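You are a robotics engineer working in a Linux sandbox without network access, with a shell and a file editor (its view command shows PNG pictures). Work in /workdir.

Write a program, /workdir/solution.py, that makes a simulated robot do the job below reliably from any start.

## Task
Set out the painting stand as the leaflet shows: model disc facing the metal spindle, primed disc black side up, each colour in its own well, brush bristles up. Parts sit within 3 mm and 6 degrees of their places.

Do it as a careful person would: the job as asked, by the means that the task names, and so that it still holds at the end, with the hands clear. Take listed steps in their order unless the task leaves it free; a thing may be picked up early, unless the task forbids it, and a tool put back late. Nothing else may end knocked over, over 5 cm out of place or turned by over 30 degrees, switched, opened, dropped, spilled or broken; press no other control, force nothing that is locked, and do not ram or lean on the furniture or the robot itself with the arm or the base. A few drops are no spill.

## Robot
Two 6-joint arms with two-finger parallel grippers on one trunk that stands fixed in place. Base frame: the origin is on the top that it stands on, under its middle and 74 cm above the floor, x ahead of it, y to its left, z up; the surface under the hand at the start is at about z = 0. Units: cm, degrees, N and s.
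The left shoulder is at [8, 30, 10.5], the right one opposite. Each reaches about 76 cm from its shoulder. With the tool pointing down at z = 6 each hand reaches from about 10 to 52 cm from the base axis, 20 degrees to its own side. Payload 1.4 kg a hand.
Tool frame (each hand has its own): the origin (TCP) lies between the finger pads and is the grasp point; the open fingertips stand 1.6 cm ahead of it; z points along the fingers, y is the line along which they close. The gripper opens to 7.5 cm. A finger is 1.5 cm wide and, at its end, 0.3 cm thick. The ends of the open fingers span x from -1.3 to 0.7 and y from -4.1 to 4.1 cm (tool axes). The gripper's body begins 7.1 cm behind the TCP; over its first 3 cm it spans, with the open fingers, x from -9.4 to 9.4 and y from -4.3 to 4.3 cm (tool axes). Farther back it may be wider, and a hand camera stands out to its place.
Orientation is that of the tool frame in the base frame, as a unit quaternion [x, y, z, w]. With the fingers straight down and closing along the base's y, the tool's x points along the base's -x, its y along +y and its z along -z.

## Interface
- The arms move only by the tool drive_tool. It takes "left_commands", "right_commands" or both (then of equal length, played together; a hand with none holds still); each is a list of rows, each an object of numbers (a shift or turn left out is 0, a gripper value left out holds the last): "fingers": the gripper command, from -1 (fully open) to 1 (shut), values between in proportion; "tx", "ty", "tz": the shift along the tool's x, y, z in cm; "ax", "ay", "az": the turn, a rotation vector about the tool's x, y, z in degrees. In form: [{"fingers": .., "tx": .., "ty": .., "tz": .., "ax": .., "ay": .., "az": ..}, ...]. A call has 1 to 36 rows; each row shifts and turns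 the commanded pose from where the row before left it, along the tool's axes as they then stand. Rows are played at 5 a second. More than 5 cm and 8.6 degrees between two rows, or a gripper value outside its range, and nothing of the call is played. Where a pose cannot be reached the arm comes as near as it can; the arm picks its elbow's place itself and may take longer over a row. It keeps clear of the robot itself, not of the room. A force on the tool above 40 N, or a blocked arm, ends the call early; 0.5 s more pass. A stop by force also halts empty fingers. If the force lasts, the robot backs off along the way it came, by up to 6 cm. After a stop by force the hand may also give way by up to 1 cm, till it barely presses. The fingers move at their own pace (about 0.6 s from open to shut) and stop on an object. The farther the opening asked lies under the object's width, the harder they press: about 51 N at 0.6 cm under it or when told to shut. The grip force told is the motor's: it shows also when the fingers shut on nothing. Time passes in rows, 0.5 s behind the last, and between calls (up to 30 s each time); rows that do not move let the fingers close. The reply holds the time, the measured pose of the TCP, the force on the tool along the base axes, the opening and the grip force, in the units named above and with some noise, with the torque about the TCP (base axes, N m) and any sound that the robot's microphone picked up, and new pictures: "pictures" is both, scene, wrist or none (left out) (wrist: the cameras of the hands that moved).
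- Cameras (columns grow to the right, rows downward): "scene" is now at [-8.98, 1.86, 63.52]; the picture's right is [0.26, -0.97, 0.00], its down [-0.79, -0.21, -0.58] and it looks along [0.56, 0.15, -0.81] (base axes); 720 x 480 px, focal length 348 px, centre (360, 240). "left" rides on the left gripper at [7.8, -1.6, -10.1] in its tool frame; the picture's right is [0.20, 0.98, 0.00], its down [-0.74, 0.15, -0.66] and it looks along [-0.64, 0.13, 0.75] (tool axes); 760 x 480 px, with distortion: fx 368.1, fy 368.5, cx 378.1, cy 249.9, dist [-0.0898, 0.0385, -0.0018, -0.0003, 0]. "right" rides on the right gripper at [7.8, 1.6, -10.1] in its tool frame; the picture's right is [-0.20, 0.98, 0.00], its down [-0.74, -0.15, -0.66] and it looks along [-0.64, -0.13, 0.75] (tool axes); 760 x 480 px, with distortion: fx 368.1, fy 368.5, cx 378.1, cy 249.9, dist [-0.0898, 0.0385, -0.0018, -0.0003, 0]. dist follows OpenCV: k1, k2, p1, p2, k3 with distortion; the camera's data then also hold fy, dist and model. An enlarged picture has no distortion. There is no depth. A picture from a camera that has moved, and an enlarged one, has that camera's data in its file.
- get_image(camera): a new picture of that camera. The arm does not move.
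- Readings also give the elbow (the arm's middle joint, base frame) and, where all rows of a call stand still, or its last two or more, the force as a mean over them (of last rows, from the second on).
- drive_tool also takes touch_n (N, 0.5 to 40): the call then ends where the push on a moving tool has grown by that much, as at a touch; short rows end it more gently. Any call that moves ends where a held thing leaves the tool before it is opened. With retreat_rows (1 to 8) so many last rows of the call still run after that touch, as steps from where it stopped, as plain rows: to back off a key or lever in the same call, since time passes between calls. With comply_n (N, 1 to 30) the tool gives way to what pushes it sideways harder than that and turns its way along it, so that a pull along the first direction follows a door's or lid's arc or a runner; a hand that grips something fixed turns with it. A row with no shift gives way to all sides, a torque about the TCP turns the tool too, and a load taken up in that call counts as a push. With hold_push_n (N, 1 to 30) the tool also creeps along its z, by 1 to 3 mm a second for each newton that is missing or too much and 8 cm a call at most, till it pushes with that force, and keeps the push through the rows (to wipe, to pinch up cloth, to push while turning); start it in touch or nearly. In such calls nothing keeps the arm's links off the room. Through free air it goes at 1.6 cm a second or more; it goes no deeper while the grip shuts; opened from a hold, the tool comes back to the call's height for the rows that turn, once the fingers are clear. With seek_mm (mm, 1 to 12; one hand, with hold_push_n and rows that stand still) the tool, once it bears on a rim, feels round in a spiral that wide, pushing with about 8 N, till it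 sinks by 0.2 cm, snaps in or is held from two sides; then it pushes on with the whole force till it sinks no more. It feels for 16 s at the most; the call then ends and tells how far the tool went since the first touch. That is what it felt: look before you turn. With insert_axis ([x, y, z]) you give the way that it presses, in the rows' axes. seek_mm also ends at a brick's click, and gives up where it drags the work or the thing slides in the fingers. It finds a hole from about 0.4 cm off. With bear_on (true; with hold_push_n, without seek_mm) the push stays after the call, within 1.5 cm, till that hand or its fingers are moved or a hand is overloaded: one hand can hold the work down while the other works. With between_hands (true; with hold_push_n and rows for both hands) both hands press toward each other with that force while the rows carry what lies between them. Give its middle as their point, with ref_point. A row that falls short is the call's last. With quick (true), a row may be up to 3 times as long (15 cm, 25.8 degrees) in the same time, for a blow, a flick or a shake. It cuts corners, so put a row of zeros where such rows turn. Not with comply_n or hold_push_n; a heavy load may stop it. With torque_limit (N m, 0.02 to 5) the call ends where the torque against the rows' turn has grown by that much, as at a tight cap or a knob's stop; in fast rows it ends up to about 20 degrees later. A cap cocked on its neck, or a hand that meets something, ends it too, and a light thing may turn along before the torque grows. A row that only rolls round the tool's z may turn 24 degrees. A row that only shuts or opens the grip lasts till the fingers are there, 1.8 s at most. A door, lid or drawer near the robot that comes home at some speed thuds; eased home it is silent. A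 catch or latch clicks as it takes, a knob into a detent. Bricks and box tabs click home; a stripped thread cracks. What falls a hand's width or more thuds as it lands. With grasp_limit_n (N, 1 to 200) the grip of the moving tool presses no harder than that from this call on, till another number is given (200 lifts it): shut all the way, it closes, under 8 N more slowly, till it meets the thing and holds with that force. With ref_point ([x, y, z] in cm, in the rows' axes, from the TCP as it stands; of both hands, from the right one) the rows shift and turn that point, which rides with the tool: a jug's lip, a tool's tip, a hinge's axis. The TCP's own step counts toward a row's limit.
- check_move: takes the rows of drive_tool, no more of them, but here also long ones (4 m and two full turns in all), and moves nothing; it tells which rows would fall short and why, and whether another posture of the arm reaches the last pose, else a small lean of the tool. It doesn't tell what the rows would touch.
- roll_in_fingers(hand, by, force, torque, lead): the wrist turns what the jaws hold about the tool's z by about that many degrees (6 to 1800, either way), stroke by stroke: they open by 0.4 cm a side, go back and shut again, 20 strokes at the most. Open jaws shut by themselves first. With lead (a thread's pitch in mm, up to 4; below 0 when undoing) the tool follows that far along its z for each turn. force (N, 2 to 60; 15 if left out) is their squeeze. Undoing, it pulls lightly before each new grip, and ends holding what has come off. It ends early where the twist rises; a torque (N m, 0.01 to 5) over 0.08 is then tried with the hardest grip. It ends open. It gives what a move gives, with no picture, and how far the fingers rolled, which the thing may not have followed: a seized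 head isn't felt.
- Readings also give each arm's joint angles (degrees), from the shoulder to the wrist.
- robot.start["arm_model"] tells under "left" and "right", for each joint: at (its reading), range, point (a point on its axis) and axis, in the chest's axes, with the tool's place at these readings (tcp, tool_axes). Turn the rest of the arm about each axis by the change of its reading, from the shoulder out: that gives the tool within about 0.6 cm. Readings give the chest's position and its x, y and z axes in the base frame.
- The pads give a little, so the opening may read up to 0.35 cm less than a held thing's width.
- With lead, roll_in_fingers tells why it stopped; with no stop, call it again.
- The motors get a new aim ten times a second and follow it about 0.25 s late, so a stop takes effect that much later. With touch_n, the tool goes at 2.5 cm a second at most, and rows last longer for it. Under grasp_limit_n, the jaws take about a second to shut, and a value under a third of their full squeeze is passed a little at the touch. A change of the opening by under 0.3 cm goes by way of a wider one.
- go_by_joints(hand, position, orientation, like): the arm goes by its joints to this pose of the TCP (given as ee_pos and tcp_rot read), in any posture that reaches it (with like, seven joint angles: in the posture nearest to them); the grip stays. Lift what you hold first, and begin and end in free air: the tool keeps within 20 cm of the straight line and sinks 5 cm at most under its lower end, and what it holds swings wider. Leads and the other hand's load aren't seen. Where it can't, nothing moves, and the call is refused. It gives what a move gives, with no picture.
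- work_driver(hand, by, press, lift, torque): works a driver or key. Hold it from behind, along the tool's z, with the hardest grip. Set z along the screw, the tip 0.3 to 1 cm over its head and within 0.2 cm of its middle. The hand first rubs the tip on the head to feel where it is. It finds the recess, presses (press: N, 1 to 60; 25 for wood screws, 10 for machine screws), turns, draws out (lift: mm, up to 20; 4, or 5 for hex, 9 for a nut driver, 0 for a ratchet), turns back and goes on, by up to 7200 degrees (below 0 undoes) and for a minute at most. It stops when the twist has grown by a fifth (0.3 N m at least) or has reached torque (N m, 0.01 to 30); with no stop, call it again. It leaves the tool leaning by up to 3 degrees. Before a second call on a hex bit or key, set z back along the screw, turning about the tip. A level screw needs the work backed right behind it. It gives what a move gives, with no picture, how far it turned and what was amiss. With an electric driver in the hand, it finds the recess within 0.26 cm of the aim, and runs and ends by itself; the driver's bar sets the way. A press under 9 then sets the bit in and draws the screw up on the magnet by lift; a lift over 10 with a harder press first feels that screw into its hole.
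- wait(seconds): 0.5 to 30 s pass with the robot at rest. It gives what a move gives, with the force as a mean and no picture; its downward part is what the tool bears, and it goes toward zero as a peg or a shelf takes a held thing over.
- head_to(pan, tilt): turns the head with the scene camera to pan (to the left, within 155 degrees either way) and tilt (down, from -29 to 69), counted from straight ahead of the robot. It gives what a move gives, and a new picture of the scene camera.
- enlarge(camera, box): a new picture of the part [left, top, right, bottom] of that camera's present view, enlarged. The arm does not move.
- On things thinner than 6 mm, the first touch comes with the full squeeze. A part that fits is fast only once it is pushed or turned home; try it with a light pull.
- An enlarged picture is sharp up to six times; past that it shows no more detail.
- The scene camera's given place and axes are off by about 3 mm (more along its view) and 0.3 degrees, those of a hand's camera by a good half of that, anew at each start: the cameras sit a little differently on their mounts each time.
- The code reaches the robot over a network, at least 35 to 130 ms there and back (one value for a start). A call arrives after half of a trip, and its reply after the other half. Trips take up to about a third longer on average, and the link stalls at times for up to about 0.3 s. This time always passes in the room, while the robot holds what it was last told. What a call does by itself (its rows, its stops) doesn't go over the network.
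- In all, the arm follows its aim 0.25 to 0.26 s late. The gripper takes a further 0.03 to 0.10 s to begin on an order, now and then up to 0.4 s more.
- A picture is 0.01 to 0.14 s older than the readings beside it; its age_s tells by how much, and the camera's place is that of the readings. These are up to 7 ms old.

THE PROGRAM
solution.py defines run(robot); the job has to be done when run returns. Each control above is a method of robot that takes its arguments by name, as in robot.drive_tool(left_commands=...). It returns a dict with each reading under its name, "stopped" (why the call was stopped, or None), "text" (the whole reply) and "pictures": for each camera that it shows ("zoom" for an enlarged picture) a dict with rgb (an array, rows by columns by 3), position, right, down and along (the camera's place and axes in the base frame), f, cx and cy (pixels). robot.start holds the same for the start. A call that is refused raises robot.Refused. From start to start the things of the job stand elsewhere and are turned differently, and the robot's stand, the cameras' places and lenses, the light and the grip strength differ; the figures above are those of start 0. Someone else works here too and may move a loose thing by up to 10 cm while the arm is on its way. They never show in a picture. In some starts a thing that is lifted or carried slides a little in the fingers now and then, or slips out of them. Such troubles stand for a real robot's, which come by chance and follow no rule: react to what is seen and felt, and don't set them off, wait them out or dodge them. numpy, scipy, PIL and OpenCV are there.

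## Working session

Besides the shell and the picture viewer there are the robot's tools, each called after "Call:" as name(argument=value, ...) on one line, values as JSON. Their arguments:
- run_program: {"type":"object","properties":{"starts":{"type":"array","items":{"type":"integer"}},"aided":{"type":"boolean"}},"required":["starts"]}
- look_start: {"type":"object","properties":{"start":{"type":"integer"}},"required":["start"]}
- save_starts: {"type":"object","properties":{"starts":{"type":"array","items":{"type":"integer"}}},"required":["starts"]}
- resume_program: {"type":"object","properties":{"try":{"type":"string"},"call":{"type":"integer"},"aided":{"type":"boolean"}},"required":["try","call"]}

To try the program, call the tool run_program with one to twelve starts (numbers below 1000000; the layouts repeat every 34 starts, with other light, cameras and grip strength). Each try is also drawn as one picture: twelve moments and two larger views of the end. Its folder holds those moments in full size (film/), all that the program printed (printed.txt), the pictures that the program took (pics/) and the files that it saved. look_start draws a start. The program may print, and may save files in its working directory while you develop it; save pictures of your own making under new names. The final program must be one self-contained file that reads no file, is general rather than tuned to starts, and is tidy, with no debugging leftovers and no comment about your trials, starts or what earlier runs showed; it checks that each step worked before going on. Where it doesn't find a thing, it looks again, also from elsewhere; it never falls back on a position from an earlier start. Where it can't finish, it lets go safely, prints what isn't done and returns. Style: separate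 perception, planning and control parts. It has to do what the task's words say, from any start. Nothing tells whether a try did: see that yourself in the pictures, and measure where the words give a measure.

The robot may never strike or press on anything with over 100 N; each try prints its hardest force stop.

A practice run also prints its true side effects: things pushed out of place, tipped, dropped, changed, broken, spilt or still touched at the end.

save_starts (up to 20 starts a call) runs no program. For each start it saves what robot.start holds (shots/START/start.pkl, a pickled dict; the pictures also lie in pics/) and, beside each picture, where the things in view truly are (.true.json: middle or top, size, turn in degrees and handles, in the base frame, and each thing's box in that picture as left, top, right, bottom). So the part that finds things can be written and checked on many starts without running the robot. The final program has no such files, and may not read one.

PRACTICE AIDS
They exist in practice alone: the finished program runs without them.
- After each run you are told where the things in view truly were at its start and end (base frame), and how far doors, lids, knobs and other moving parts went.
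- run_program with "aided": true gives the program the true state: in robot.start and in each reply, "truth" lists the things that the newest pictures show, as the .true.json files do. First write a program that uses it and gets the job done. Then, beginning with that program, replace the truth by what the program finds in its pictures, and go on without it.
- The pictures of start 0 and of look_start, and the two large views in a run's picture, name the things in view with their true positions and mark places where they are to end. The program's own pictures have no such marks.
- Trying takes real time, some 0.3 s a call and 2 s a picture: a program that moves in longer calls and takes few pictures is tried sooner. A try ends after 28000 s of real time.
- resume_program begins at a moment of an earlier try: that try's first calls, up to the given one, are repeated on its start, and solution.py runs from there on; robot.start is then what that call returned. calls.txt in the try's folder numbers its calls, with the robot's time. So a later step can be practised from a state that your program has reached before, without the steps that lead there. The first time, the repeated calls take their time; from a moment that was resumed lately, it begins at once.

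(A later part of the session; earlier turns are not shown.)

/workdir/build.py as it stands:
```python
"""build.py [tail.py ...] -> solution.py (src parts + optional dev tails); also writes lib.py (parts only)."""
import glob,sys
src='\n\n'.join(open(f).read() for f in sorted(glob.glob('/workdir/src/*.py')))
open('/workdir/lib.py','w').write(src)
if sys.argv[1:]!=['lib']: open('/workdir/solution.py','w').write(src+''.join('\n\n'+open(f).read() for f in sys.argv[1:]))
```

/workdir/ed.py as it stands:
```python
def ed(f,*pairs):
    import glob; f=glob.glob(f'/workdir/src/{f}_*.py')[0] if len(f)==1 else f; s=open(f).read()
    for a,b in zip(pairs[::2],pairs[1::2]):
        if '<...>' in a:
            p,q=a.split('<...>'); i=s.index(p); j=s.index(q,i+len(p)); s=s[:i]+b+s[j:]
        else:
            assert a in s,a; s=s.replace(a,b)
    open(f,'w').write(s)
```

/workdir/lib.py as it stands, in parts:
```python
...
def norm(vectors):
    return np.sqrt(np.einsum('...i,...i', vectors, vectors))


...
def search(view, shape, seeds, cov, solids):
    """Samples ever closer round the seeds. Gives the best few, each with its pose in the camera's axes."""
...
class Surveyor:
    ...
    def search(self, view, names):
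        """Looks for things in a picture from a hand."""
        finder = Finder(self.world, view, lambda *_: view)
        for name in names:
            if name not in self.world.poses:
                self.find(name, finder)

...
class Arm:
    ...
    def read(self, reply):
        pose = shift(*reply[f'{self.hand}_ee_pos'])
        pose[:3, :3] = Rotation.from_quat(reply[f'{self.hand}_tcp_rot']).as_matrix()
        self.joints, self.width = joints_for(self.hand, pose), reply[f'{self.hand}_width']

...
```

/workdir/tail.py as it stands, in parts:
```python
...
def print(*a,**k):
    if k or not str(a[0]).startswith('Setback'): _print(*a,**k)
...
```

```bash
cd /workdir && tail -n 12 runs/022_start211/log.txt; cat runs/022_start211/printed.txt | tail -5; tail -n 3 runs/022_start211/calls.txt | cut -c1-300; cat tail.py
```

```text
274  470     loc221 jar hand q 0.88 sh 0.87 obj 0.09 0.3 cam 0.01 0.0
274  470     loc222 jar head q 0.87 sh 0.79 obj 0.05 0.2 cam 0.08 0.1
274  470     loc223 jar head q 0.87 sh 0.81 obj 0.30 0.2 cam 0.06 0.0
274  470     loc224 jar hand q 0.88 sh 0.88 obj 0.19 0.1 cam 0.04 0.0
274  470     loc225 jar hand q 0.89 sh 0.87 obj 0.10 0.3 cam 0.01 0.0
274  470     loc226 jar head q 0.87 sh 0.79 obj 0.05 0.2 cam 0.08 0.1
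274  470     loc227 jar head q 0.87 sh 0.81 obj 0.36 0.2 cam 0.06 0.0
274  470     loc228 jar hand q 0.88 sh 0.88 obj 0.25 0.1 cam 0.04 0.0
274  470    measure_hold -> slid [0.09 -0.01 -0.01 0.07 -0.11 -0.] drift [0.02 -0.04 0.07] TRUE-est [0.11 0.02 -0.06] tilt 0/0
275  474    glide -> [25.77 1.45 7.17] err [-0.06 0.04 0.16] 0.4 3.86 TRUE-est [0.18 -0.05 -0.02] tilt 0/0
276  475    glide -> [25.77 1.45 6.57] err [-0.01 -0.13 0.12] 0.2 3.86 TRUE-est [0.03 0.03 -0.08] tilt 0/0
277  476    glide -> [25.77 1.45 6.57] err [-0.03 0.03 -0.06] 0.3 3.86 TRUE-est [0.14 -0.03 -0.01] tilt 0/0
276 474.9 s drive_tool
277 475.7 s drive_tool
278 477.5 s drive_tool
import time as _t, pickle as _pk, traceback as _tb
np.set_printoptions(precision=2,suppress=True,linewidth=200)
_print=print
def print(*a,**k):
    if k or not str(a[0]).startswith('Setback'): _print(*a,**k)
_S=dict(n=0,t=0,depth=0,k=0,truth={},now={},t0=_t.time(),im={}); _F=open('log.txt','w')
_N={'painting stand':'stand','model flower disc':MODEL_DISC,'primed black disc':PRIMED_DISC,'blue flat brush':'brush',**{c+' paint jar':c for c in WELLS}}
def _log(*a): print(f"{_S['n']:3d} {_S['t']:4.0f}"+' '*_S['depth'],' '.join(' '.join(map(str,a)).split()).replace('[ ','[').replace(' ]',']'),file=_F,flush=True)
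class _Robot:
    def __init__(s,r): s.r=r; s.start=r.start; s.Refused=r.Refused
    def __getattr__(s,m):
        def f(**k):
            if _t.time()-_S['t0']>2400: raise SystemError('dev time cap')
            try: r=getattr(s.r,m)(**k)
            except s.Refused as e: _log('REPLY refused',m,e); raise
            _S['n']+=1; _S['t']=r.get('t',_S['t']); _S['last']=r
            x=[l for l in r.get('text','').split('\n') if not l.startswith(('left_','right_','chest','head','truth','t:','left joints','right joints'))]
            if x and m in('drive_tool','go_by_joints'): _log('REPLY',m,x)
            for t in r.get('truth') or []:
                n=_N.get(t['name'],t['name']); o=_S['truth'].get(n); c=_S['now'][n]=np.r_[t['centre'],t['tilt']/20]
                _S.setdefault('yaw',{})[n]=t['yaw']; held=any(a.part==n for a in _S['job'].arms.values())
                if o is not None and norm(o-c)>.15 and not held: _log('truth',n,t['centre'],t['yaw'],t['tilt'])
                if o is None or norm(o-c)>.15: _S['truth'][n]=c
            return r
        return f
def _err(a):
    w=_S['job'].world.poses
    if a.part in _S['now'] and 'stand' in w: return ['TRUE-est',_S['now'][a.part][:3]-a.part_pose[:3,3]-(_S['now']['stand'][:3]-w['stand'][:3,3])*[1,1,0],'tilt %.0f/%.0f'%(_S['now'][a.part][3]*20,np.arccos(a.part_pose[2,2])/DEG)]
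    return []
def _wrap(cls,name,before=None,after=None):
    o=getattr(cls,name)
    def f(*a,**k):
        if before: _log(name,*before(*a,**k))
        _S['depth']+=1
        try: r=o(*a,**k)
        except Setback as e:
            if not hasattr(e,'told'): e.told=1; _log('SETBACK',e)
            raise
        finally: _S['depth']-=1
        if after: _log(name,'->',*after(r,*a,**k))
        return r
    setattr(cls,name,f)
def _hn(h): return next((k for k in('CRAMPED_JAR','UPTURNED_JAR','WEDGED_JAR','FLAT_DISC','FLAT_BRUSH') if globals()[k] is h),'')
def _tw(a,b): return between(a,b)/np.repeat([1,DEG],3)
def _stop(r,*a,**k): return [f'{r.cost:.1f}',r.hand,'' if r.pose is None else r.pose[:3,3],'handover'*(r.partner is not None)]
def _snap(s):
    _pk.dump(('snap',_S['n'],dict(poses=s.world.poses,missed=s.world.missed,room=vars(s.world.room),avoid=s.avoid,arms={h:{**{k:v for k,v in vars(a).items() if k not in('robot','calibration','handling')},'hname':_hn(a.handling),'cal':vars(a.calibration)} for h,a in s.arms.items()})),_L); return ''
_wrap(Job,'step_toward_place'); _wrap(Job,'travel'); _wrap(Job,'prepare',lambda s:[_S.update(job=s) or ''])
_wrap(Job,'pick_up',lambda s,n:[n,f"======== real {_t.time()-_S['t0']:.0f}",_snap(s)]); _wrap(Job,'calibrate',None,lambda r,s,a:[a.hand,(a.calibration.values/a.calibration.SIZES).round(1)])
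_wrap(Job,'straighten',lambda s,n:[n,'========',_snap(s)]); _wrap(Job,'carry_on',lambda s,a:[_snap(s)]); _wrap(Job,'lay_aside',lambda s,a:[])
_ot=Job.thread
def _thr(a,p):
    r=_ot(a,p); _log('THREAD',int(np.argmin([norm((m@p-r)[:3,3]) for m in AIMS]))); return r
Job.thread=staticmethod(_thr)
_wrap(Job,'grip',lambda s,n,h,st,*b:[st.hand,_hn(h),round(st.hold[2,1]/DEG)],lambda r,s,n,h,st,*b:['width',s.arms[st.hand].width]); _wrap(Job,'put_down',lambda s,a,b:_stop(b)); _wrap(Job,'hand_over',lambda s,a,b:_stop(b))
_wrap(Job,'measure_hold',lambda s,a,*b:[_S.update(h=a.hold) or '',a.width],lambda r,s,a,*b:['slid',_tw(SAME,inv(a.hold)@_S['h']),'drift',(a.tool-inv(a.drift)@a.tool)[:3,3]]+_err(a))
_wrap(Router,'first_stop',None,_stop); _wrap(Surveyor,'survey',None,lambda r,s,*a,**k:['missing',r])
_wrap(Surveyor,'find',None,lambda r,s,n,*a:[n]+([s.world.poses[n][:3,3],s.world.poses[n][:3,2]]+(['off',(inv(s.world.goal(n))@s.world.poses[n])[:3,3]] if n in PARTS and 'stand' in s.world.poses and apart(s.world.goal(n),s.world.poses[n])[0]<3 else []) if n in s.world.poses else [None]))
_wrap(Arm,'follow',None,lambda r,a,p:[a.hand,len(p),np.degrees(a.joints).round().astype(int),'lag',(tool_pose(a.hand,a.joints)-tool_pose(a.hand,p[-1]))[:3,3],a.width])
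_wrap(Arm,'glide',None,lambda r,a,t,*b:[t[:3,3],'err',(a.tool-t)[:3,3],f'{apart(a.tool,t)[1]/DEG:.1f}',a.width]+_err(a)); _wrap(Arm,'release',lambda a:[]); _wrap(Job,'look_by_hand',lambda s,n,p:[n,p])
_oloc=locate
def locate(view,shape,seeds,cov,solids=()):
    r=_oloc(view,shape,seeds,cov,solids); n=[k for k,v in SHAPES.items() if v is shape][0]; _S['k']+=1
    _log(f"loc{_S['k']} {dict(blue='jar').get(n,n).split()[-1]} {'hand' if view.distortion is not None else 'head'} q {r.quality:.2f} sh {r.shown:.2f} obj %.2f %.1f cam %.2f %.1f"%tuple(np.r_[apart(seeds[0],r.pose),apart(view.pose,r.camera)]/[1,DEG,1,DEG]))
    key=hash(view.rgb[::7,::7].tobytes())
    if key not in _S['im']: _S['im'][key]=1; _pk.dump(('im',key,cv2.imencode('.jpg',view.rgb[:,:,::-1],[1,93,cv2.IMWRITE_JPEG_SAMPLING_FACTOR,cv2.IMWRITE_JPEG_SAMPLING_FACTOR_444])[1]),_L)
    _pk.dump(('loc',_S['k'],dict(im=key,pic=dict(f=view.focal[0],fy=view.focal[1],cx=view.centre[0]+.5,cy=view.centre[1]+.5,dist=view.distortion),pose=view.pose,cov=view.cov,cover=[vars(b) for b in view.cover],seeds=np.array(seeds),prior=cov,solids=[vars(b) for b in solids],shape=n,result=tuple(r))),_L); _L.flush()
    return r
_L=open('locs.pkl','wb'); _orun=run
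def run(robot):
    try: _orun(_Robot(robot))
    except Exception: _log('CRASH',_tb.format_exc()); raise
    if 'stand' in _S['now']:
        T=inv(shift(*_S['now']['stand'][:2])@turn(Z,_S['yaw']['stand']*DEG))
        _log('FINAL',*[f"{n[:3]} {norm(carry(T,_S['now'][n][None,:3])[0]-PARTS[n][1][:3,3]):.2f}/{_S['now'][n][3]*20:.0f}" for n in PARTS if n in _S['now']],'spin',_S['yaw'].get('brush',0)-_S['yaw']['stand'])
    _log('END real',round(_t.time()-_S['t0']),'cpu',round(_t.process_time()))
```

```bash
cd /workdir && grep "real" runs/022_start211/log.txt; for s in 204 205 207 209 210 211 217 218 220 222 236; do echo $s $(grep "END real" runs/022_start$s/log.txt) $(stat -c %y runs/022_start$s/log.txt); done; cat runs/022_start211/printed.txt; ls -la runs/022_start211; free -m; dmesg 2>/dev/null | tail -5; cat /sys/fs/cgroup/memory.events /sys/fs/cgroup/memory.peak /sys/fs/cgroup/memory.max 2>/dev/null; df -h /workdir /tmp
```

```text
 53  125  pick_up model disc ======== real 168
 78  159  pick_up primed disc ======== real 212
116  225  pick_up white ======== real 310
140  261  pick_up blue ======== real 362
166  296  pick_up green ======== real 421
195  337  pick_up violet ======== real 481
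203  350  pick_up violet ======== real 496
232  399  pick_up red ======== real 558
263  448  pick_up yellow ======== real 619
204 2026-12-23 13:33:53.194749875 +0000
205 331 581 END real 828 cpu 74 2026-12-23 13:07:40.954820483 +0000
207 385 633 END real 934 cpu 79 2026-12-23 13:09:10.466816463 +0000
209 311 518 END real 753 cpu 65 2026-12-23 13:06:45.246822984 +0000
210 339 571 END real 852 cpu 77 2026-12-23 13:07:47.618820183 +0000
211 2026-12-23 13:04:44.987461079 +0000
217 331 571 END real 868 cpu 80 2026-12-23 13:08:43.074817693 +0000
218 293 466 END real 724 cpu 65 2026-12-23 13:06:00.010825016 +0000
220 361 642 END real 984 cpu 98 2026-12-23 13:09:59.322814269 +0000
222 351 584 END real 851 cpu 82 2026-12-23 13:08:26.102818455 +0000
236 372 622 END real 928 cpu 84 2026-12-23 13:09:04.526816730 +0000
total 11528
drwxr-xr-x   4 agent agent     4096 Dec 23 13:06 .
drwxr-xr-x 113 agent agent     4096 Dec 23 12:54 ..
-rw-r--r--   1 agent agent     6059 Jan  1  1970 calls.txt
drwxr-xr-x   2 agent agent     4096 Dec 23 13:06 film
-rw-r--r--   1 agent agent  1445687 Jan  1  1970 film.png
-rw-r--r--   1 agent agent 10169372 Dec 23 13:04 locs.pkl
-rw-r--r--   1 agent agent    36426 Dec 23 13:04 log.txt
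drwxr-xr-x   2 agent agent    12288 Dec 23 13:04 pics
-rw-r--r--   1 agent agent        0 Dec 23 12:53 printed.txt
-rw-r--r--   1 agent agent   108948 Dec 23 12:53 solution.py
               total        used        free      shared  buff/cache   available
Mem:            3984         377        3447          13         406        3607
Swap:              0           0           0
Filesystem      Size  Used Avail Use% Mounted on
/dev/vda        252G   12G   70G  15% /
/dev/vda        252G   12G   70G  15% /
```

```bash
cd /workdir && grep -v " loc[0-9]" runs/022_start220/log.txt | awk '$1>=78 && $1<=112' | cut -c1-200
```

```text
 78  171    glide -> [33.81 7.83 10.75] err [0.15 0.02 0.36] 0.3 0.04 TRUE-est [-0.34 -0.06 -0.17] tilt 91/90
 78  171    release
 79  172     glide -> [33.96 7.85 11.11] err [0.01 0.02 0.] 0.1 0.04
 80  173     truth model disc [35.1, 8.4, 6.9] 177.0 94
 81  175    glide -> [32.98 8. 14.77] err [0.04 0.06 -0.12] 0.2 3.23
 82  178   follow -> left 1 [0 -35 105 20 0 0] lag [0.09 0.01 -0.03] 3.23
 84  178   find -> model disc [35.2 8.09 6.89] [0.05 1. -0.06] off [0.01 -0.01 0.36]
 84  178  survey -> missing []
 85  178  survey -> missing []
 85  178  pick_up primed disc ======== real 241
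 85  178   first_stop -> 6.2 left [26.76 38.67 7.03]
 85  178   grip left -57
 87  186     follow -> left 1 [-28 -9 125 74 -26 66] lag [-0.02 0.11 -0.05] 3.23
 89  187    glide -> [26.35 32.81 10.5] err [-0.08 0.13 0.06] 0.3 3.23
 90  188    glide -> [26.33 34.12 8.26] err [-0.14 -0.07 -0.1] 0.3 3.23
 91  189    glide -> [26.33 34.12 8.26] err [0.03 -0.04 0.04] 0.2 3.23
 92  190   grip -> width 0.04
 93  192   glide -> [26.31 34.12 11.55] err [0.08 0.15 -0.08] 0.4 0.04 TRUE-est [-0. -0.55 -2.49] tilt 87/87
 93  192  carry_on
 93  192   put_down 4.4 left [35.16 17.94 8.75]
 94  199      truth twin disc holder [32.0, 38.7, 1.6] -81.0 0
 95  204     follow -> left 3 [23 -2 165 -65 71 -76] lag [0.08 0.05 -0.16] 0.04
 96  204    measure_hold 0.04
 97  204    measure_hold -> slid [-1.48 -0.01 1.84 0.08 -0. 0.18] drift [0.08 -0.06 -0.03] TRUE-est [0.08 -0.05 -0.06] tilt 4/4
 97  204  carry_on
 97  204   hand_over 8.8 left [23.83 -4.73 16.19] handover
 98  212     follow -> left 2 [-34 1 108 44 46 -69] lag [0.05 0.11 -0.18] 0.04
 99  212    measure_hold 0.04
100  212    measure_hold -> slid [-0.04 0.01 -0.11 0.09 0. -0.07] drift [0.03 0.09 0.01] TRUE-est [0.05 -0.07 -0.28] tilt 56/56
100  212    grip right -57
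102  220      follow -> right 2 [99 -15 113 64 60 37] lag [0.08 0.09 0.02] 3.19
104  222     glide -> [17.59 -7.12 18.83] err [0. -0.1 0.12] 0.3 3.19
105  223     glide -> [19.75 -6.48 17.53] err [-0.01 0.03 0.07] 0.2 3.19
106  224    grip -> width 0.04
106  224    release
107  225     glide -> [26.46 -0.15 18.59] err [-0.01 0.05 -0.04] 0.2 0.04
109  227    glide -> [27.07 2.51 20.92] err [-0.04 -0.02 -0.16] 0.2 3.23
109  227  carry_on
110  232    follow -> left 1 [0 -35 105 20 0 0] lag [0.09 -0.03 -0.28] 3.23
110  232   put_down 2.6 right [35.16 17.94 8.55]
111  237     follow -> right 2 [83 45 98 -57 72 -85] lag [-0.1 0.14 0.11] 0.04
112  237    measure_hold 0.04
```

```bash
cd /workdir && cat src/f_planning.py
```

```text
# ======================================================================================
# Planning
# ======================================================================================
# A hold is the tool's pose in a part's axes. A stop is a hand with a hold on the part at a pose;
# where the other hand takes the part over there, it names that hand's hold as its partner.

Stop = namedtuple('Stop', 'cost hand pose hold partner', defaults=[None] * 4)
NO_WAY = Stop(np.inf)
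OTHER_HAND = {'left': 'right', 'right': 'left'}
SPINS = turn(Z, np.arange(24) * 15 * DEG)
FINE_SPINS = turn(Z, np.arange(72) * 5 * DEG)
JOINT_LEVERS = np.array([40, 40, 35, 22, 18, 10])
TRAVEL_MARGIN = 1.3
BERTH = 1.4  # So far an arm keeps from the robot's other links, where it can, lest the robot stop it.
PARKED = np.array([0, -35, 105, 20, 0, 0]) * DEG
SHUNNED = 6.0  # So far an arm keeps from a posture at which it was stopped before.
SET_DOWN_COST, HAND_OVER_COST, CROWDING_COST, BALKED_COST, ASKEW_COST = 3.0, 5.0, 12.0, 15.0, 30.0
AWKWARD_COST = 7.0


def axial_holds(tilts, heights, short=0.0):
    return [(shift(z=height) @ turn(Y, np.pi - tilt * DEG) @ shift(z=-short), min(abs(tilt), 60) ** 2 / 1600)
            for tilt in tilts for height in heights]


def rim_holds(radius, slants=range(-45, 46, 15)):
    return [(shift(radius) @ turn(Z, slant * DEG) @ turn(Y, -np.pi / 2) @ turn(Z, side * np.pi / 2), slant ** 2 / 2000)
            for slant in slants for side in (1, -1)]


def tip_holds(tilts, heights):
    """Holds with the very ends of the fingers, for a thin rod that lies on the table."""
    return [(hold, 1.0) for tilt in tilts
            for hold, _ in axial_holds([tilt], heights, 1.75 + 0.32 * abs(np.tan((tilt - 90) * DEG)))]


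def pinch_holds():
    """Holds on a disc that lies flat, on either side: one fingertip in its hole and one at its rim."""
    return [(side @ shift(0, 3.28, -1.78) @ turn(Z, way), 0.0) for side in (SAME, END_OVER_END) for way in (0, np.pi)]


def spun(*free_steps):
    """Ways to sit that differ by a spin, of which only some match the leaflet."""
    return [(spin, ASKEW_COST * (step not in free_steps)) for step, spin in enumerate(SPINS)]


# Holds and ways to sit, each with a cost; the width between the fingers and their opening round it;
# how deep the part sits in its place, how high it must rise to come free and how high it is lifted
# where there is room; how far the open hand backs off; how far the part's middle is above its foot;
# its weight in N; how far the fingertips go on to touch the table; and the spins to try.
Handling = namedtuple('Handling', 'holds sittings width opening depth rise lift back_off foot weight sink spins',
                      defaults=[0.0, SPINS])
ANY_SPIN = spun(*range(len(SPINS)))
BRUSH_TILTS = [*range(-120, -29, 15), *range(30, 121, 15)]
JAR_HANDLING = Handling(
    axial_holds(range(-30, 51, 10), [1.25]) + axial_holds((-90, -75, -60, -42, 55, 65, 75, 90), [0.9], 0.4)
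    + axial_holds((-115, -100, -85, -70, -55, 90, 105, 120, 132), [-1.2], 0.4),
    [(spin, 0.0) for spin in FINE_SPINS],
    2 * JAR_RADIUS, 5.7, STAND_TOP - WELL_FLOOR, 2.5, 5.5, 5.5, JAR_HALF, 0.75)
HANDLING = {
    MODEL_DISC: Handling(rim_holds(4.3), spun(0), 0.12, 3.2, 1.7, 3.2, 3.2, 3.8, DISC_RADIUS, 0.15),
    PRIMED_DISC: Handling(
        rim_holds(4.85),
        ANY_SPIN + [(shift(z=0.2) @ way @ turn(X, 4 * DEG) @ spin, 1.0) for way in SPINS[::3] for spin in SPINS],
        0.12, 3.2, 1.25, 3.2, 3.2, 3.6, 0.0, 0.15),
    'brush': Handling([(hold, 0.0) for hold, _ in axial_holds(BRUSH_TILTS, (-3, 0, 2.5))],
                      spun(0, 12), 0.85, 3.6, 2.2, 3.6, 3.6, 4.5, BRUSH_HALF, 0.08),
    **dict.fromkeys(WELLS, JAR_HANDLING)}
# Other ways to take a part, where there is little room or it has fallen.
CRAMPED_JAR = JAR_HANDLING._replace(
    holds=[(hold @ turn(X, slant * DEG), cost + 1.5 + abs(slant) / 4)
           for hold, cost in axial_holds(range(-35, 61, 10), [1.25]) + axial_holds(range(-35, 31, 5), [2.3])
           for slant in (0, 5, -5, 10, -10)],
    opening=5.0, spins=FINE_SPINS)
UPTURNED_JAR = JAR_HANDLING._replace(holds=axial_holds(range(150, 231, 20), [-1.4]))
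WEDGED_JAR = JAR_HANDLING._replace(holds=rim_holds(0.6, [0]), sittings=[], width=2 * JAR_HALF, opening=5.8)
FLAT_DISC = HANDLING[PRIMED_DISC]._replace(holds=pinch_holds(), sittings=[], width=5.44, opening=6.25, sink=0.9)
FLAT_BRUSH = HANDLING['brush']._replace(holds=tip_holds(BRUSH_TILTS, (-7.6, -6.5, -5, -3, 0, 2.5)),
                                        opening=2.0, sink=0.75)
# Each is tried only if the best way found so far costs at least that much.
ALTERNATIVES = {MODEL_DISC: [], PRIMED_DISC: [(FLAT_DISC, np.inf)], 'brush': [(FLAT_BRUSH, np.inf)],
                **dict.fromkeys(WELLS, [(CRAMPED_JAR, AWKWARD_COST), (UPTURNED_JAR, np.inf), (WEDGED_JAR, np.inf)])}


def cheapest(stops):
    return min(stops, key=lambda stop: stop.cost, default=NO_WAY)


def batches(stack, size):
    return np.array_split(stack, len(stack) // size + 1)


def strain(joints):
    """A cost for postures near the joints' limits; beyond them it is infinite."""
    room = joint_room(joints)
    return np.where(room.min(-1) > 0, np.exp(-np.abs(room) / (12 * DEG)).sum(-1), np.inf)


def random_postures(count):
    return np.random.default_rng(0).uniform(JOINT_LOW, JOINT_HIGH, (count, 6))


def joint_distances(joints, others):
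    """Roughly how far the arm moves between each posture of a stack and each of the others."""
    return norm((joints[..., None, :] - np.reshape(others, (-1, 6))) * JOINT_LEVERS)


class Space:
    """What one arm, with its fingers so far open and with a load, has to keep clear of."""

    def __init__(self, arm, room, obstacles, other_arm, opening, load=None):
        self.model, self.balked = arm.calibration, arm.balked
        self.room, self.obstacles, self.other_arm = room, obstacles, other_arm
        self.hand = Balls.join([hand_body(arm.hand, opening)] + ([load] if load else []))
        self.guards = Balls.join([FOOT_GUARDS, UPPER_BODY.at(links(OTHER_HAND[arm.hand], PARKED)[0])])

    def body(self, joints):
        frames = self.model.links(joints)
        return Balls.join([arm_body(frames), self.hand.at(frames[3])])

    def gaps(self, joints):
        """For a stack of postures: each sphere's distance from things and from the arms, and the least it needs."""
        body = self.body(joints)
        shoulder, upper, hand = 2, len(UPPER_BODY.radii) + 5, len(self.hand.radii)
        centres, radii = body.centres[:, shoulder:], body.radii[shoulder:]
        things = np.min([-self.room.distance(centres)] + [thing.distance(centres) for thing in self.obstacles], 0)
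        arms = self.other_arm.distance(centres)
        own = Balls(body.centres[:, :upper], body.radii[:upper]).distance(centres[:, -hand:])
        arms[:, -hand:] = np.minimum(arms[:, -hand:], np.minimum(own, self.guarded(joints)) + UPPER_BODY_EXCESS)
        return things - radii - 100 * ~steerable(joints)[:, None], arms - radii, 0.15 + 0.25 * np.minimum(radii, 2)

    def guarded(self, joints):
        """How far the hand's spheres are from the upper arms and feet, as the robot reckons from its readings."""
        upper, _, _, tool = links(self.model.hand, joints)
        centres = carry(tool, self.hand.centres)
        return np.minimum(UPPER_BODY.at(upper).distance(centres), self.guards.distance(centres))

    def slacks(self, joints):
        gaps = map(self.gaps, batches(joints, 100))
        return np.vstack([np.minimum(things, arms - BERTH) - needs for things, arms, needs in gaps])

    def slack(self, joints):
        return self.slacks(joints).min(-1)

    def tightness(self, joints):
        """A cost for coming close to things or to the arms; too close, it is infinite."""
        things, arms, needs = self.gaps(joints)
        ratio, crowding = (things / needs).min(-1), np.maximum(BERTH + needs - arms, 0).max(-1)
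        return np.where((ratio > 1) & (arms.min(-1) > 0), 3 / np.maximum(ratio, 1) + CROWDING_COST * crowding, np.inf)

    def path(self, start, goal, margin=TRAVEL_MARGIN):
        """Postures that lead to the goal, from a lazily checked roadmap, or None. The margin tapers at the ends."""
        ends, rng = np.array([start, goal]), np.random.default_rng(len(self.balked))
        at_ends = np.minimum(self.slacks(ends) - 0.15, 0)
        shunned = np.minimum(joint_distances(ends, self.balked).min(0) - 0.1, SHUNNED)

        def clear(joints):
            least = np.minimum(margin, (at_ends + 0.15 * joint_distances(joints, ends)[..., None]).min(1))
            return (self.slacks(joints) > least).all(1) & (joint_distances(joints, self.balked) > shunned).all(1)

        for count in (0, 120, 400):
            share = np.clip(rng.uniform(-0.2, 1.2, (count, 1)), 0, 1)
            detours = rng.normal(size=(count, 6)) * rng.uniform(2, 18, (count, 1)) / JOINT_LEVERS
            nodes = np.vstack([ends, np.clip(start + share * (goal - start) + detours, JOINT_LOW, JOINT_HIGH)])
            nodes = nodes[clear(nodes)]
            lengths, checked = norm((nodes[:, None] - nodes) * JOINT_LEVERS) + 2, set()
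            for _ in range(4 * count + 2):
                onward = dijkstra(lengths, indices=1, return_predecessors=True)[1]
                route = [0]
                while route[-1] > 1 or len(route) == 1:
                    route.append(onward[route[-1]])
                if route[-1] < 0:
                    break
                a, b = next((leg for leg in zip(route, route[1:]) if leg not in checked), (None, None))
                if a is None:
                    return nodes[route]
                checked.add((a, b))
                if not clear(np.linspace(nodes[a], nodes[b], int(lengths[a, b] / 1.2) + 2)).all():
                    lengths[a, b] = lengths[b, a] = 0
        return None


def lookouts(space, target, margin):
    """Postures from which the hand's camera has a good view of a place, the nearest first."""
    joints = random_postures(150000)
    joints = joints[joint_room(joints).min(1) > 4 * DEG]
    cameras = space.model.links(joints)[3] @ space.model.mount
    sight = (inv(cameras) @ target)[:, :3, 3]
    good = (unit(sight) @ unit(np.array([0, -0.3, 1])) > 0.92) & (cameras[:, Z, 3] > 0.55 * norm(sight))
    joints, far = joints[good], norm(sight[good])
    free = space.slack(joints) > margin
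    return joints[free][np.argsort(far[free])]


def peephole(space, spot):
    """A posture from which the hand's camera sees a spot and what is round it, or None."""
    for joints in lookouts(space, shift(*spot), 3.5):
        eye = (space.model.links(joints)[3] @ space.model.mount)[:3, 3]
        if norm(eye - spot) > 24 and not any(solid.hides(eye, spot[None], -0.5)[0] for solid in space.obstacles):
            return joints
    return None


def lowest_posture(space, shape, hold):
    """The posture that brings a held part lowest onto a free spot of the table."""
    tools = space.model.links(random_postures(150000))[3]
    tools = tools[(np.abs(tools[:, :3, 3] - (28, 0, 5)) < (14, 24, 8)).all(1)]
    part = shape.balls.at(tools @ inv(hold))
    tools[:, Z, 3] -= (part.centres[..., Z] - part.radii).min(1) - 0.4
    joints, heights = space.model.joints_for(tools), (tools @ inv(hold))[:, Z, 3]
    return joints[np.argmin(heights + 0.1 * strain(joints) - 100 * np.minimum(space.slack(joints), 0))]


def most_telling(calibration, postures):
    slopes = calibration.camera_slopes(postures)[1]
    return np.linalg.slogdet(slopes @ calibration.cov @ np.swapaxes(slopes, 1, 2) + 2 * calibration.PLAY)[1].argmax()


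class Router:
    """Finds how one part gets to its place: directly, by way of the table, or from hand to hand."""

    def __init__(self, world, arms, name, handling, avoid):
        """The handling is that of the first hand. Tool poses like those to avoid cost more."""
        self.world, self.name, self.shape, self.handling, self.avoid = world, name, SHAPES[name], handling, avoid
        self.spaces = {hand: Space(arm, world.room, world.obstacles([name]), arms[OTHER_HAND[hand]].body(PARKED),
                                   handling.opening) for hand, arm in arms.items()}
        self.holds = [(hold, cost) for hold, cost in handling.holds
                      if all(palm_body(hand).at(hold).gap(self.shape.balls) > 0.3 for hand in SIDES)]
        self.onward = self if handling is HANDLING[name] else Router(world, arms, name, HANDLING[name], avoid)
        self.known_finishes = {}

    def costs(self, hand, tools, lift):
        """What it costs to take or to put the part, for a stack of tool poses."""
        space, back = self.spaces[hand], self.handling.back_off
        stages = [tools, tools @ shift(z=-back / 2), tools @ shift(z=-back), shift(z=lift) @ tools]
        postures = space.model.joints_for(np.array(stages))
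        costs, tightness = strain(postures).max(0), np.zeros(len(tools))
        for joints in postures:
            left = np.isfinite(costs + tightness)
            if left.any():
                tightness[left] = np.maximum(tightness[left], space.tightness(joints[left]))
        looking_up = 1 + (tools @ space.model.mount)[:, Z, Z]
        costs += BALKED_COST * (joint_distances(postures, space.balked) < SHUNNED).any(0).sum(-1)
        return costs + tightness + 0.7 * looking_up + sum(2 * close(tool, tools, 2, 30) for tool in self.avoid)

    def takes(self, pose, any_spin):
        """The ways to take the part, the cheapest first; where its spin doesn't matter, one for each hold."""
        holds, stops = np.array([self.handling.spins @ hold for hold, _ in self.holds]), []
        tools = pose @ holds.reshape(-1, 4, 4)
        for hand in SIDES:
            table = [self.costs(hand, batch, self.handling.rise) for batch in batches(tools, 700)]
            for row, costs, (_, extra) in zip(holds, np.concatenate(table).reshape(len(holds), -1), self.holds):
                stops += [Stop(costs[i] + extra, hand, pose, row[i])
                          for i in np.argsort(costs)[:1 if any_spin else None] if np.isfinite(costs[i])]
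        return sorted(stops, key=lambda stop: stop.cost)

    def put(self, hand, hold, options):
        if not options:
            return NO_WAY
        poses, extras = (np.array(column) for column in zip(*options))
        costs = self.costs(hand, poses @ hold, self.handling.lift) + extras
        return Stop(costs.min(), hand, poses[costs.argmin()], hold)

    def finish(self, hand, hold):
        key = hand, *np.round(hold[Z] if self.spins_freely else hold.ravel(), 3)
        if key not in self.known_finishes or self.shape is DISC:
            options = [(self.world.goal(self.name) @ way, cost) for way, cost in self.handling.sittings]
            self.known_finishes[key] = self.put(hand, hold, options)
        return self.known_finishes[key]

    def direct(self, stops):
        """Of these ways to take the part, the best from which the same hand puts it in its place."""
        return cheapest(stop._replace(cost=stop.cost + self.finish(stop.hand, stop.hold).cost) for stop in stops)

    @cached_property
    def spins_freely(self):
        return max((cost for _, cost in self.handling.sittings), default=np.inf) < ASKEW_COST

    @cached_property
    def resting_places(self):
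        """Free places where a jar can be stood, each with the cost of going on from there."""
        spots = TABLE_GRID[::3, ::3].reshape(-1, 3)
        spots = spots[(np.abs(spots[:, X] - 28) < 20) & (self.world.room.distance(spots + 30 * UP) < -20)]
        spots[:, Z] = [self.world.floor_at(spot) for spot in spots]
        room = np.min([solid.distance(spots + 4.5 * UP) for solid in self.world.obstacles([self.name])], 0)
        order = np.argsort(norm(spots - (24, 0, 0)) - 4 * np.minimum(room, 7))
        places = []
        for spot in spots[order][room[order] > 4.4]:
            level = all(self.world.floor_at(point) == spot[Z] <= BOARD_TOP for point in spot + ring(3, 0, 2)[0])
            if len(places) < 14 and level and all(norm(spot - pose[:3, 3]) > 6 for pose, _ in places):
                pose = shift(*spot + JAR_HALF * UP)
                places.append((pose, SET_DOWN_COST + self.onward.direct(self.onward.takes(pose, True)).cost))
        return [(pose @ spin, cost) for pose, cost in places if np.isfinite(cost) for spin in SPINS]

    def one_handed(self, hand, hold, limit=np.inf):
        direct = self.finish(hand, hold)
        if self.name not in WELLS or min(direct.cost, limit) < SET_DOWN_COST + 4:
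            return direct
        return cheapest([direct, self.put(hand, hold, self.resting_places)])

    @cached_property
    def meetings(self):
        """For each hand: free postures between the arms, and the tool's poses there."""
        joints, result = random_postures(60000), {}
        for hand, space in self.spaces.items():
            tools = space.model.links(joints)[3]
            near = np.flatnonzero((np.abs(tools[:, :3, 3] - (30, 0, 24)) < (18, 16, 10)).all(1))
            near = near[space.slack(joints[near]) > 2]
            result[hand] = joints[near], tools[near]
        return result

    @cached_property
    def take_overs(self):
        """For each hand: all holds, and what it costs to go on with each."""
        result = {}
        for hand in SIDES:
            onward = []
            for hold, extra in self.holds:
                costs = [self.one_handed(hand, spin @ hold).cost for spin in SPINS[:1 if self.spins_freely else None]]
                onward += [(spin @ hold, extra + cost) for spin, cost in zip(SPINS, np.resize(costs, len(SPINS)))]
            result[hand] = [np.array(column) for column in zip(*onward)]
        return result

    def hand_over(self, hand, hold):
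        giver, taker = self.spaces[hand], self.onward.spaces[OTHER_HAND[hand]]
        (joints, tools), (holds, onward) = self.meetings[hand], self.onward.take_overs[OTHER_HAND[hand]]
        holds, onward = holds[np.isfinite(onward)], onward[np.isfinite(onward)]
        giver_shut = hand_body(hand, self.handling.width).at(hold)
        taker_shut = hand_body(OTHER_HAND[hand], self.onward.handling.width).at(holds)
        gaps = np.min([[taker.hand.at(holds @ back).gap(giver_shut), taker_shut.gap(giver.hand.at(hold @ back)),
                        taker_shut.gap(giver_shut)] for back in (SAME, shift(z=-3))], (0, 1))
        onward = np.where(gaps > 0.25, onward + 2 / np.maximum(gaps, 0.25) ** 2, np.inf)
        best = np.argsort(onward)[:min(60, np.isfinite(onward).sum())]
        poses, backed = tools @ inv(hold), shift(z=-self.handling.back_off)
        giving, taking = giver.model.joints_for(tools @ backed), taker.model.joints_for(poses[:, None] @ holds[best])
        offering = np.maximum(strain(joints), strain(giving)) + 0.04 * poses[:, Z, 3]
        costs = offering[:, None] + strain(taking) + onward[best]
        for i, j in zip(*np.unravel_index(np.argsort(costs, None)[:min(400, np.isfinite(costs).sum())], costs.shape)):
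            mine = np.array([joints[i], joints[i], giving[i]])
            theirs = np.array([taker.model.joints_for(poses[i] @ holds[best[j]] @ backed), taking[i, j], taking[i, j]])
            part = self.shape.balls.at(poses[i])
            if (np.isfinite(strain(theirs)).all() and min(giver.slack(mine).min(), taker.slack(theirs).min()) > 1.5
                    and min(part.gap(solid) for solid in giver.obstacles) > 3
                    and arm_body(giver.model.links(mine)).gap(taker.body(theirs)).min() > 2.5
                    and arm_body(taker.model.links(theirs)).gap(giver.body(mine)).min() > 2.5):
                return Stop(HAND_OVER_COST + costs[i, j], hand, poses[i], hold, holds[best[j]])
        return NO_WAY

    def next_stop(self, hand, hold, limit=np.inf):
        """Where a hand that holds the part takes it. Ways that cannot beat the limit are not looked for."""
        alone = self.one_handed(hand, hold, limit)
        if min(alone.cost, limit) < HAND_OVER_COST + 5:
            return alone
        return cheapest([alone, self.hand_over(hand, hold)])

    def first_stop(self):
        """How the part is best picked up."""
        stops = self.takes(self.world.poses[self.name], self.spins_freely)
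        best = self.direct(stops)
        for rank, stop in enumerate(stops[:60]):
            if rank < 8 or best.cost > ASKEW_COST:
                onward = self.next_stop(stop.hand, stop.hold, best.cost - stop.cost)
                best = cheapest([best, stop._replace(cost=stop.cost + onward.cost)])
        return best


def plan_pick_up(world, arms, name, avoid):
    """The first stop for a part, and its handling."""
    best, chosen = NO_WAY, None
    for handling, cost in [(HANDLING[name], 0)] + ALTERNATIVES[name]:
        if best.cost >= cost:
            stop = Router(world, arms, name, handling, avoid).first_stop()
            if stop.cost < best.cost:
                best, chosen = stop, handling
    return best, chosen
```

```bash
cd /workdir && cat src/g_control.py; cat t3.py; cat a37.py; cat ev.py
```

```text
# ======================================================================================
# Control
# ======================================================================================

ROW_KEYS = ('tx', 'ty', 'tz', 'ax', 'ay', 'az')
ROWS_PER_CALL = 36
MOST_TRIM = 0.6 * DEG


class Setback(Exception):
    """A step did not work out. The job looks again and goes on from what it finds."""


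class Balk(Setback):
    """An arm was stopped, or did not get to where it was sent."""


class Slip(Setback):
    """A part has left the fingers."""


class DeadEnd(Setback):
    """Trying again would not help, as things stand."""


class Arm:
    """One arm: its readings, what it holds, and its moves. Tool poses are true ones, in the world's axes."""

    def __init__(self, robot, hand):
        self.robot, self.hand = robot, hand
        self.joints = self.width = self.part = self.hold = self.handling = None
        self.balked = []
        self.read(robot.start)
        self.command = tool_pose(hand, self.joints)
        self.calibration = Calibration(hand, inv(self.command) @ camera_pose(robot.start['pictures'][hand]))
        # Near the present posture, the trim makes up for where the joints come to rest, and the drift
        # for what the calibration misses.
        self.trim, self.drift = np.zeros(6), SAME

    def read(self, reply):
        pose = shift(*reply[f'{self.hand}_ee_pos'])
        pose[:3, :3] = Rotation.from_quat(reply[f'{self.hand}_tcp_rot']).as_matrix()
        self.joints, self.width = joints_for(self.hand, pose), reply[f'{self.hand}_width']

    @property
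    def tool(self):
        return self.drift @ self.calibration.links(self.joints)[3]

    @property
    def part_pose(self):
        return self.tool @ inv(self.hold)

    def body(self, joints=None):
        """The arm as it stands, or in another posture."""
        frames = self.calibration.links(self.joints if joints is None else joints)
        return Balls.join([arm_body(frames), hand_body(self.hand, self.width).at(self.drift @ frames[3])])

    def load(self):
        """The solids of the part in the fingers."""
        return [solid.at(self.part_pose) for solid in SHAPES[self.part].solids] if self.part else []

    def joints_for(self, tool):
        return self.calibration.joints_for(inv(self.drift) @ tool)

    def send(self, rows, command, posture, tolerance):
        """Plays rows that end at the command, and checks that the arm has come about to the posture."""
        try:
            reply = self.robot.drive_tool(**{f'{self.hand}_commands': rows})
        except self.robot.Refused as refusal:
            raise Balk(f'a move was refused: {refusal}') from refusal
        self.read(reply)
        self.command = command
        cut_short = reply['stopped'] or 'out of reach' in reply['text']
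        aim, actual = tool_pose(self.hand, posture), tool_pose(self.hand, self.joints)
        arrived = close(aim, actual, 0.6 if cut_short else tolerance, 7)
        if cut_short or not arrived:
            self.hold_still(reply)
        if self.part and (self.width < self.handling.width - 0.5 or 'left the tool' in reply['text']):
            lost, self.part = self.part, None
            self.fingers_to(self.handling.opening)
            raise Slip(f'the {lost} slipped out of the fingers')
        if reply['stopped'] or not arrived:
            raise Balk(reply['stopped'] or f'the {self.hand} arm fell short')

    def hold_still(self, reply):
        """Commands the measured pose, so that it is known where the next rows start."""
        self.command, self.trim = tool_pose(self.hand, self.joints), np.zeros(6)
        with suppress(self.robot.Refused):
            self.read(self.robot.go_by_joints(
                hand=self.hand, position=self.command[:3, 3].tolist(), like=reply[f'{self.hand}_joint angles'],
                orientation=Rotation.from_matrix(self.command[:3, :3]).as_quat().tolist()))

    def play(self, postures, tolerance=2.5):
        """Goes through the postures, one in each row, leading the joints by their friction and their sag."""
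        lead = JOINT_TRAIL * np.tanh(np.diff([self.joints, *postures], axis=0) / (0.04 * DEG)) + self.trim
        lead -= sag(self.hand, postures, self.handling.weight if self.part else 0)
        poses = tool_pose(self.hand, np.clip(postures + lead, JOINT_LOW - 1.4 * DEG, JOINT_HIGH + 1.4 * DEG))
        for chunk in np.array_split(range(len(poses)), np.ceil(len(poses) / ROWS_PER_CALL)):
            steps = between(np.array([self.command, *poses[chunk[:-1]]]), poses[chunk]) / np.repeat([1, DEG], 3)
            rows = [dict(zip(ROW_KEYS, step)) for step in steps.tolist()]
            try:
                self.send(rows, poses[chunk[-1]], postures[chunk[-1]], tolerance)
            except Balk:
                self.balked.append(postures[:self.reached(postures) + 2][-1])
                raise

    def reached(self, postures):
        return joint_distances(self.joints, postures).argmin()

    def follow(self, path):
        """Goes through the postures of a path, starting and ending gently. Where it is stopped, it backs off."""
        self.trim, self.drift = np.zeros(6), SAME
        fine = np.vstack([np.linspace(a, b, 300) for a, b in zip([self.joints, *path], path)])
        poses = tool_pose(self.hand, fine)
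        distances, angles = apart(poses[:-1], poses[1:])
        swings = np.abs(np.diff(fine, axis=0)).max(1)
        durations = np.max([distances / (2.0 if self.part else 3.5), angles / (7 * DEG), swings / (8 * DEG)], 0)
        progress = np.r_[0, np.cumsum(durations)]
        paces = np.r_[0.3, 0.6, np.ones(int(progress[-1])), 0.5, 0.2, 0]
        marks = np.cumsum(paces) / paces.sum() * progress[-1]
        postures = np.transpose([np.interp(marks, progress, joint) for joint in fine.T])
        try:
            self.play(postures, 1.2)
        except Balk:
            self.play(postures[self.reached(postures)::-1][:6])
            raise

    def glide(self, tool, pace=1.0):
        """Moves the tool along a straight line, by at most the pace in each row."""
        step = between(self.tool, tool)
        count = int(max(norm(step[:3]), norm(step[3:]) / (3 * DEG)) / pace) + 1
        self.play(self.joints_for(self.tool @ twist(np.linspace(step / count, step, count))))

    def settle(self, tool, tolerance, pace=1.0, point=SAME):
        """Glides there, and trims until a point that rides on the tool is within the tolerance."""
        for _ in range(4):
            self.glide(tool, pace)
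            miss = apart(self.tool @ point, tool @ point)[0]
            if miss < tolerance:
                return
            self.trim = np.clip(self.trim + (self.joints_for(tool) - self.joints) / 2, -MOST_TRIM, MOST_TRIM)
        if miss > 0.5:
            raise Setback(f'the {self.hand} hand does not get to its aim')

    def fingers_to(self, opening):
        self.send([{'fingers': 1 - 2 * opening / FULL_OPENING}] * 2, self.command, self.joints, 2.5)

    def release(self):
        """Takes the strain off the joints, so that the hand doesn't spring, and opens the fingers."""
        self.part, self.trim = None, np.zeros(6)
        self.glide(self.tool)
        self.fingers_to(self.handling.opening)
from dev import *
import lib
Q={}; FL=[]
ob=lib.believable
def bel(s,n): Q.setdefault(n,[]).append(round(float(s.quality),2)); return ob(s,n)
lib.believable=bel
oloc=lib.locate; IM=[]; import os
def loc(view,shape,seeds,cov,solids=()):
    r=oloc(view,shape,seeds,cov,solids)
    if shape is SHAPES.get(os.environ.get('SH')): im=show(view,shape,r,solids); cv2.putText(im,f'{r.quality:.2f} {r.shown:.2f}',(5,25),0,.9,(255,0,0),2); IM.append(im)
    return r
lib.locate=loc
for st in map(int,sys.argv[1:]):
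    log=pickle.load(open(f'runs/007_start{st}/log.pkl','rb')); L={e['tag']:e for e in log}; Q.clear(); FL.clear()
    T={**truths(json.load(open(f'shots/{st%34}/pics/000_scene.true.json'))['things']),**truths(L['scene']['r']['truth'])}
    R=FakeRobot(L['scene']['r']['pictures']['scene'],[e['r']['pictures']['zoom'] for e in log if 'zoom' in e['r'].get('pictures',{})])
    W=World(); S=Surveyor(R,W,[FakeArm(h,np.array([0,-35,105,20,0,0])*DEG) for h in SIDES]); t0=time.time()
    miss=S.survey()
    print(st,miss,R.n,round(time.time()-t0),[f for f in FL if max(f)>.6],' | '.join(f"{n[:3]} {' '.join(map(str,Q[n]))} {norm(p[:3,3]-T[n][:3,3]):.1f} {np.degrees(np.arccos(np.clip(p[:3,2 if n in PARTS else 0]@T[n][:3,2 if n in PARTS else 0],-1,1))):.0f}" for n,p in W.poses.items() if n in T))
if IM: mont(IM[-8:],'v/'+os.environ['SH']+'.png',4,.45)
"""a37.py RUN_start CALL NAME: replans a pick-up from a snapshot"""
from locs import *
L=load(sys.argv[1])
for k,n in zip(sys.argv[2::2],sys.argv[3::2]):
    n=next(p for p in PARTS if p.startswith(n)); W,arms,_=snap(L,max(x[1] for x in L if x[0]=='snap' and x[1]<=int(k)))
    print(n,W.poses[n][:3,3],W.poses[n][:3,2])
    for h,_ in [(HANDLING[n],0)]+ALTERNATIVES[n]:
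        R=Router(W,arms,n,h,[]); t=R.takes(W.poses[n],R.spins_freely); print('  ',len(t),round(R.first_stop().cost,1))
"""ev.py RUN [STARTS]: events of each try"""
import sys,glob,re
for d in sorted(glob.glob(f'/workdir/runs/{sys.argv[1]}_start*'),key=lambda d:int(re.findall(r'start(\d+)',d)[0])):
    st=d.split('start')[-1]
    if sys.argv[2:] and st not in sys.argv[2:]: continue
    try: L=open(d+'/log.txt').read().split('\n')
    except OSError: continue
    out=[]; cur=''
    for l in L:
        w=l.split()
        if len(w)<3: continue
        t=' '.join(w[2:])
        if w[2] in('pick_up','straighten'): out.append(('' if w[2][0]=='p' else 'STR-')+w[3][:3])
        elif w[2]=='grip' and re.search('_JAR|FLAT_',t): out.append(w[4][:4]+w[5])
        elif w[2]=='THREAD' and w[3]!='0': out.append('+'+w[3])
        elif w[2]=='SETBACK': out.append(f"[{w[0]} "+re.sub(r'the | on its way down| of the fingers','',t[8:])[:50]+']')
        elif w[2]=='truth' and re.match('truth (stand|twin|paint)',t): out.append(f'<{w[0]} {t[6:]}>')
        elif w[2] in('hand_over','lay_aside','look_by_hand'): out.append(w[2][:4].upper())
        elif w[2]=='REPLY' and 'reach' in t: out.append(f'(oor{w[0]})')
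        elif w[2] in('FINAL','END','CRASH'): out.append('\n    '+t[-400:])
    s=' '.join(out)
    if len(s)>900:
        seen={}; o2=[]
        for o in out:
            k=re.sub(r'^[\[<(a-z]*\d+','',o); seen[k]=seen.get(k,0)+1
            if seen[k]<=2: o2.append(o)
        s=' '.join(o2)+' REPEATS '+str({k:v for k,v in seen.items() if v>3})
    print(st,s)
```

```bash
cd /workdir && cat > a38.py <<'E'
import glob,re,numpy as np
n=0
for f in sorted(glob.glob('runs/0*/log.txt')):
    if f[5:8] in('008','009','015','020','021'): continue
    L=open(f).read().split('\n'); cur='';lift=None; n+=1
    for i,l in enumerate(L):
        w=l.split()
        if len(w)<4: continue
        if w[2]=='pick_up': cur=w[3]
        if w[2]=='grip' and w[3]=='->':
            m=re.search(r'TRUE-est \[(.*?)\]',L[i+1]); lift=m and m.group(1)
        m=re.search(r'slid \[(.*?)\]',l)
        if m:
            v=np.array(m.group(1).split(),float)
            if np.linalg.norm(v[:3])>.5 or np.linalg.norm(v[3:])>6: print(f[5:-8],w[0],cur,v.round(1),'| at lift',lift,'| after',re.search(r'TRUE-est (.*)',l).group(1) if 'TRUE' in l else '')
print(n)
E
python3 a38.py
```

```text
012_start40 280 brush [ 0.9 -0.  -0.  -0.6 -5.8  0.3] | at lift -0.3 -0.15 0. | after [0.47 0.34 0.44] tilt 0/6
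013_start89 185 blue [-0.   0.   1.1 -0.5  3.  -0. ] | at lift 0.28 -0.04 -1.25 | after [0.09 0.04 0.06] tilt 3/3
013_start89 260 red [ 0.1  0.   1.3  0.2  0.3 -0. ] | at lift -0.07 -0.03 0.04 | after [0.14 -0.13 0.04] tilt 1/0
019_start187 102 primed [0.5 0.  0.1 0.1 0.  0.1] | at lift None | after [-0.04 0.04 -0.02] tilt 0/0
019_start192 205 violet [ 0.5  0.   0.9  0.2 -0.3 -0.1] | at lift 0.03 0.03 -1.12 | after [0.14 0.02 0.02] tilt 0/0
022_start211 176 green [-0.1 -0.   2.1  0.6 -2.4  0. ] | at lift 0.08 -0.13 -2.15 | after [0.08 -0.02 0.05] tilt 2/2
022_start220 97 primed [-1.5 -0.   1.8  0.1 -0.   0.2] | at lift -0. -0.55 -2.49 | after [0.08 -0.05 -0.06] tilt 4/4
022_start222 168 blue [  0.1  -0.    2.1   2.1 -13.1  -0.8] | at lift 0.08 -0.18 -2.17 | after [0.05 0.06 0.01] tilt 14/13
55
```

```bash
cd /workdir && python3 - <<'E'
from ed import ed
ed('h','STRAIGHTENINGS = 7, 24, 3, 6','STRAIGHTENINGS = 7, 24, 3, 10')
E
python3 build.py tail.py && python3 -c "import ast;ast.parse(open('solution.py').read())" && awk 'length>120' src/*.py | head
```

```text
Traceback (most recent call last):
  File "<string>", line 1, in <module>
    import ast;ast.parse(open('solution.py').read())
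               ~~~~~~~~~^^^^^^^^^^^^^^^^^^^^^^^^^^^^
SyntaxError: expected '('
```

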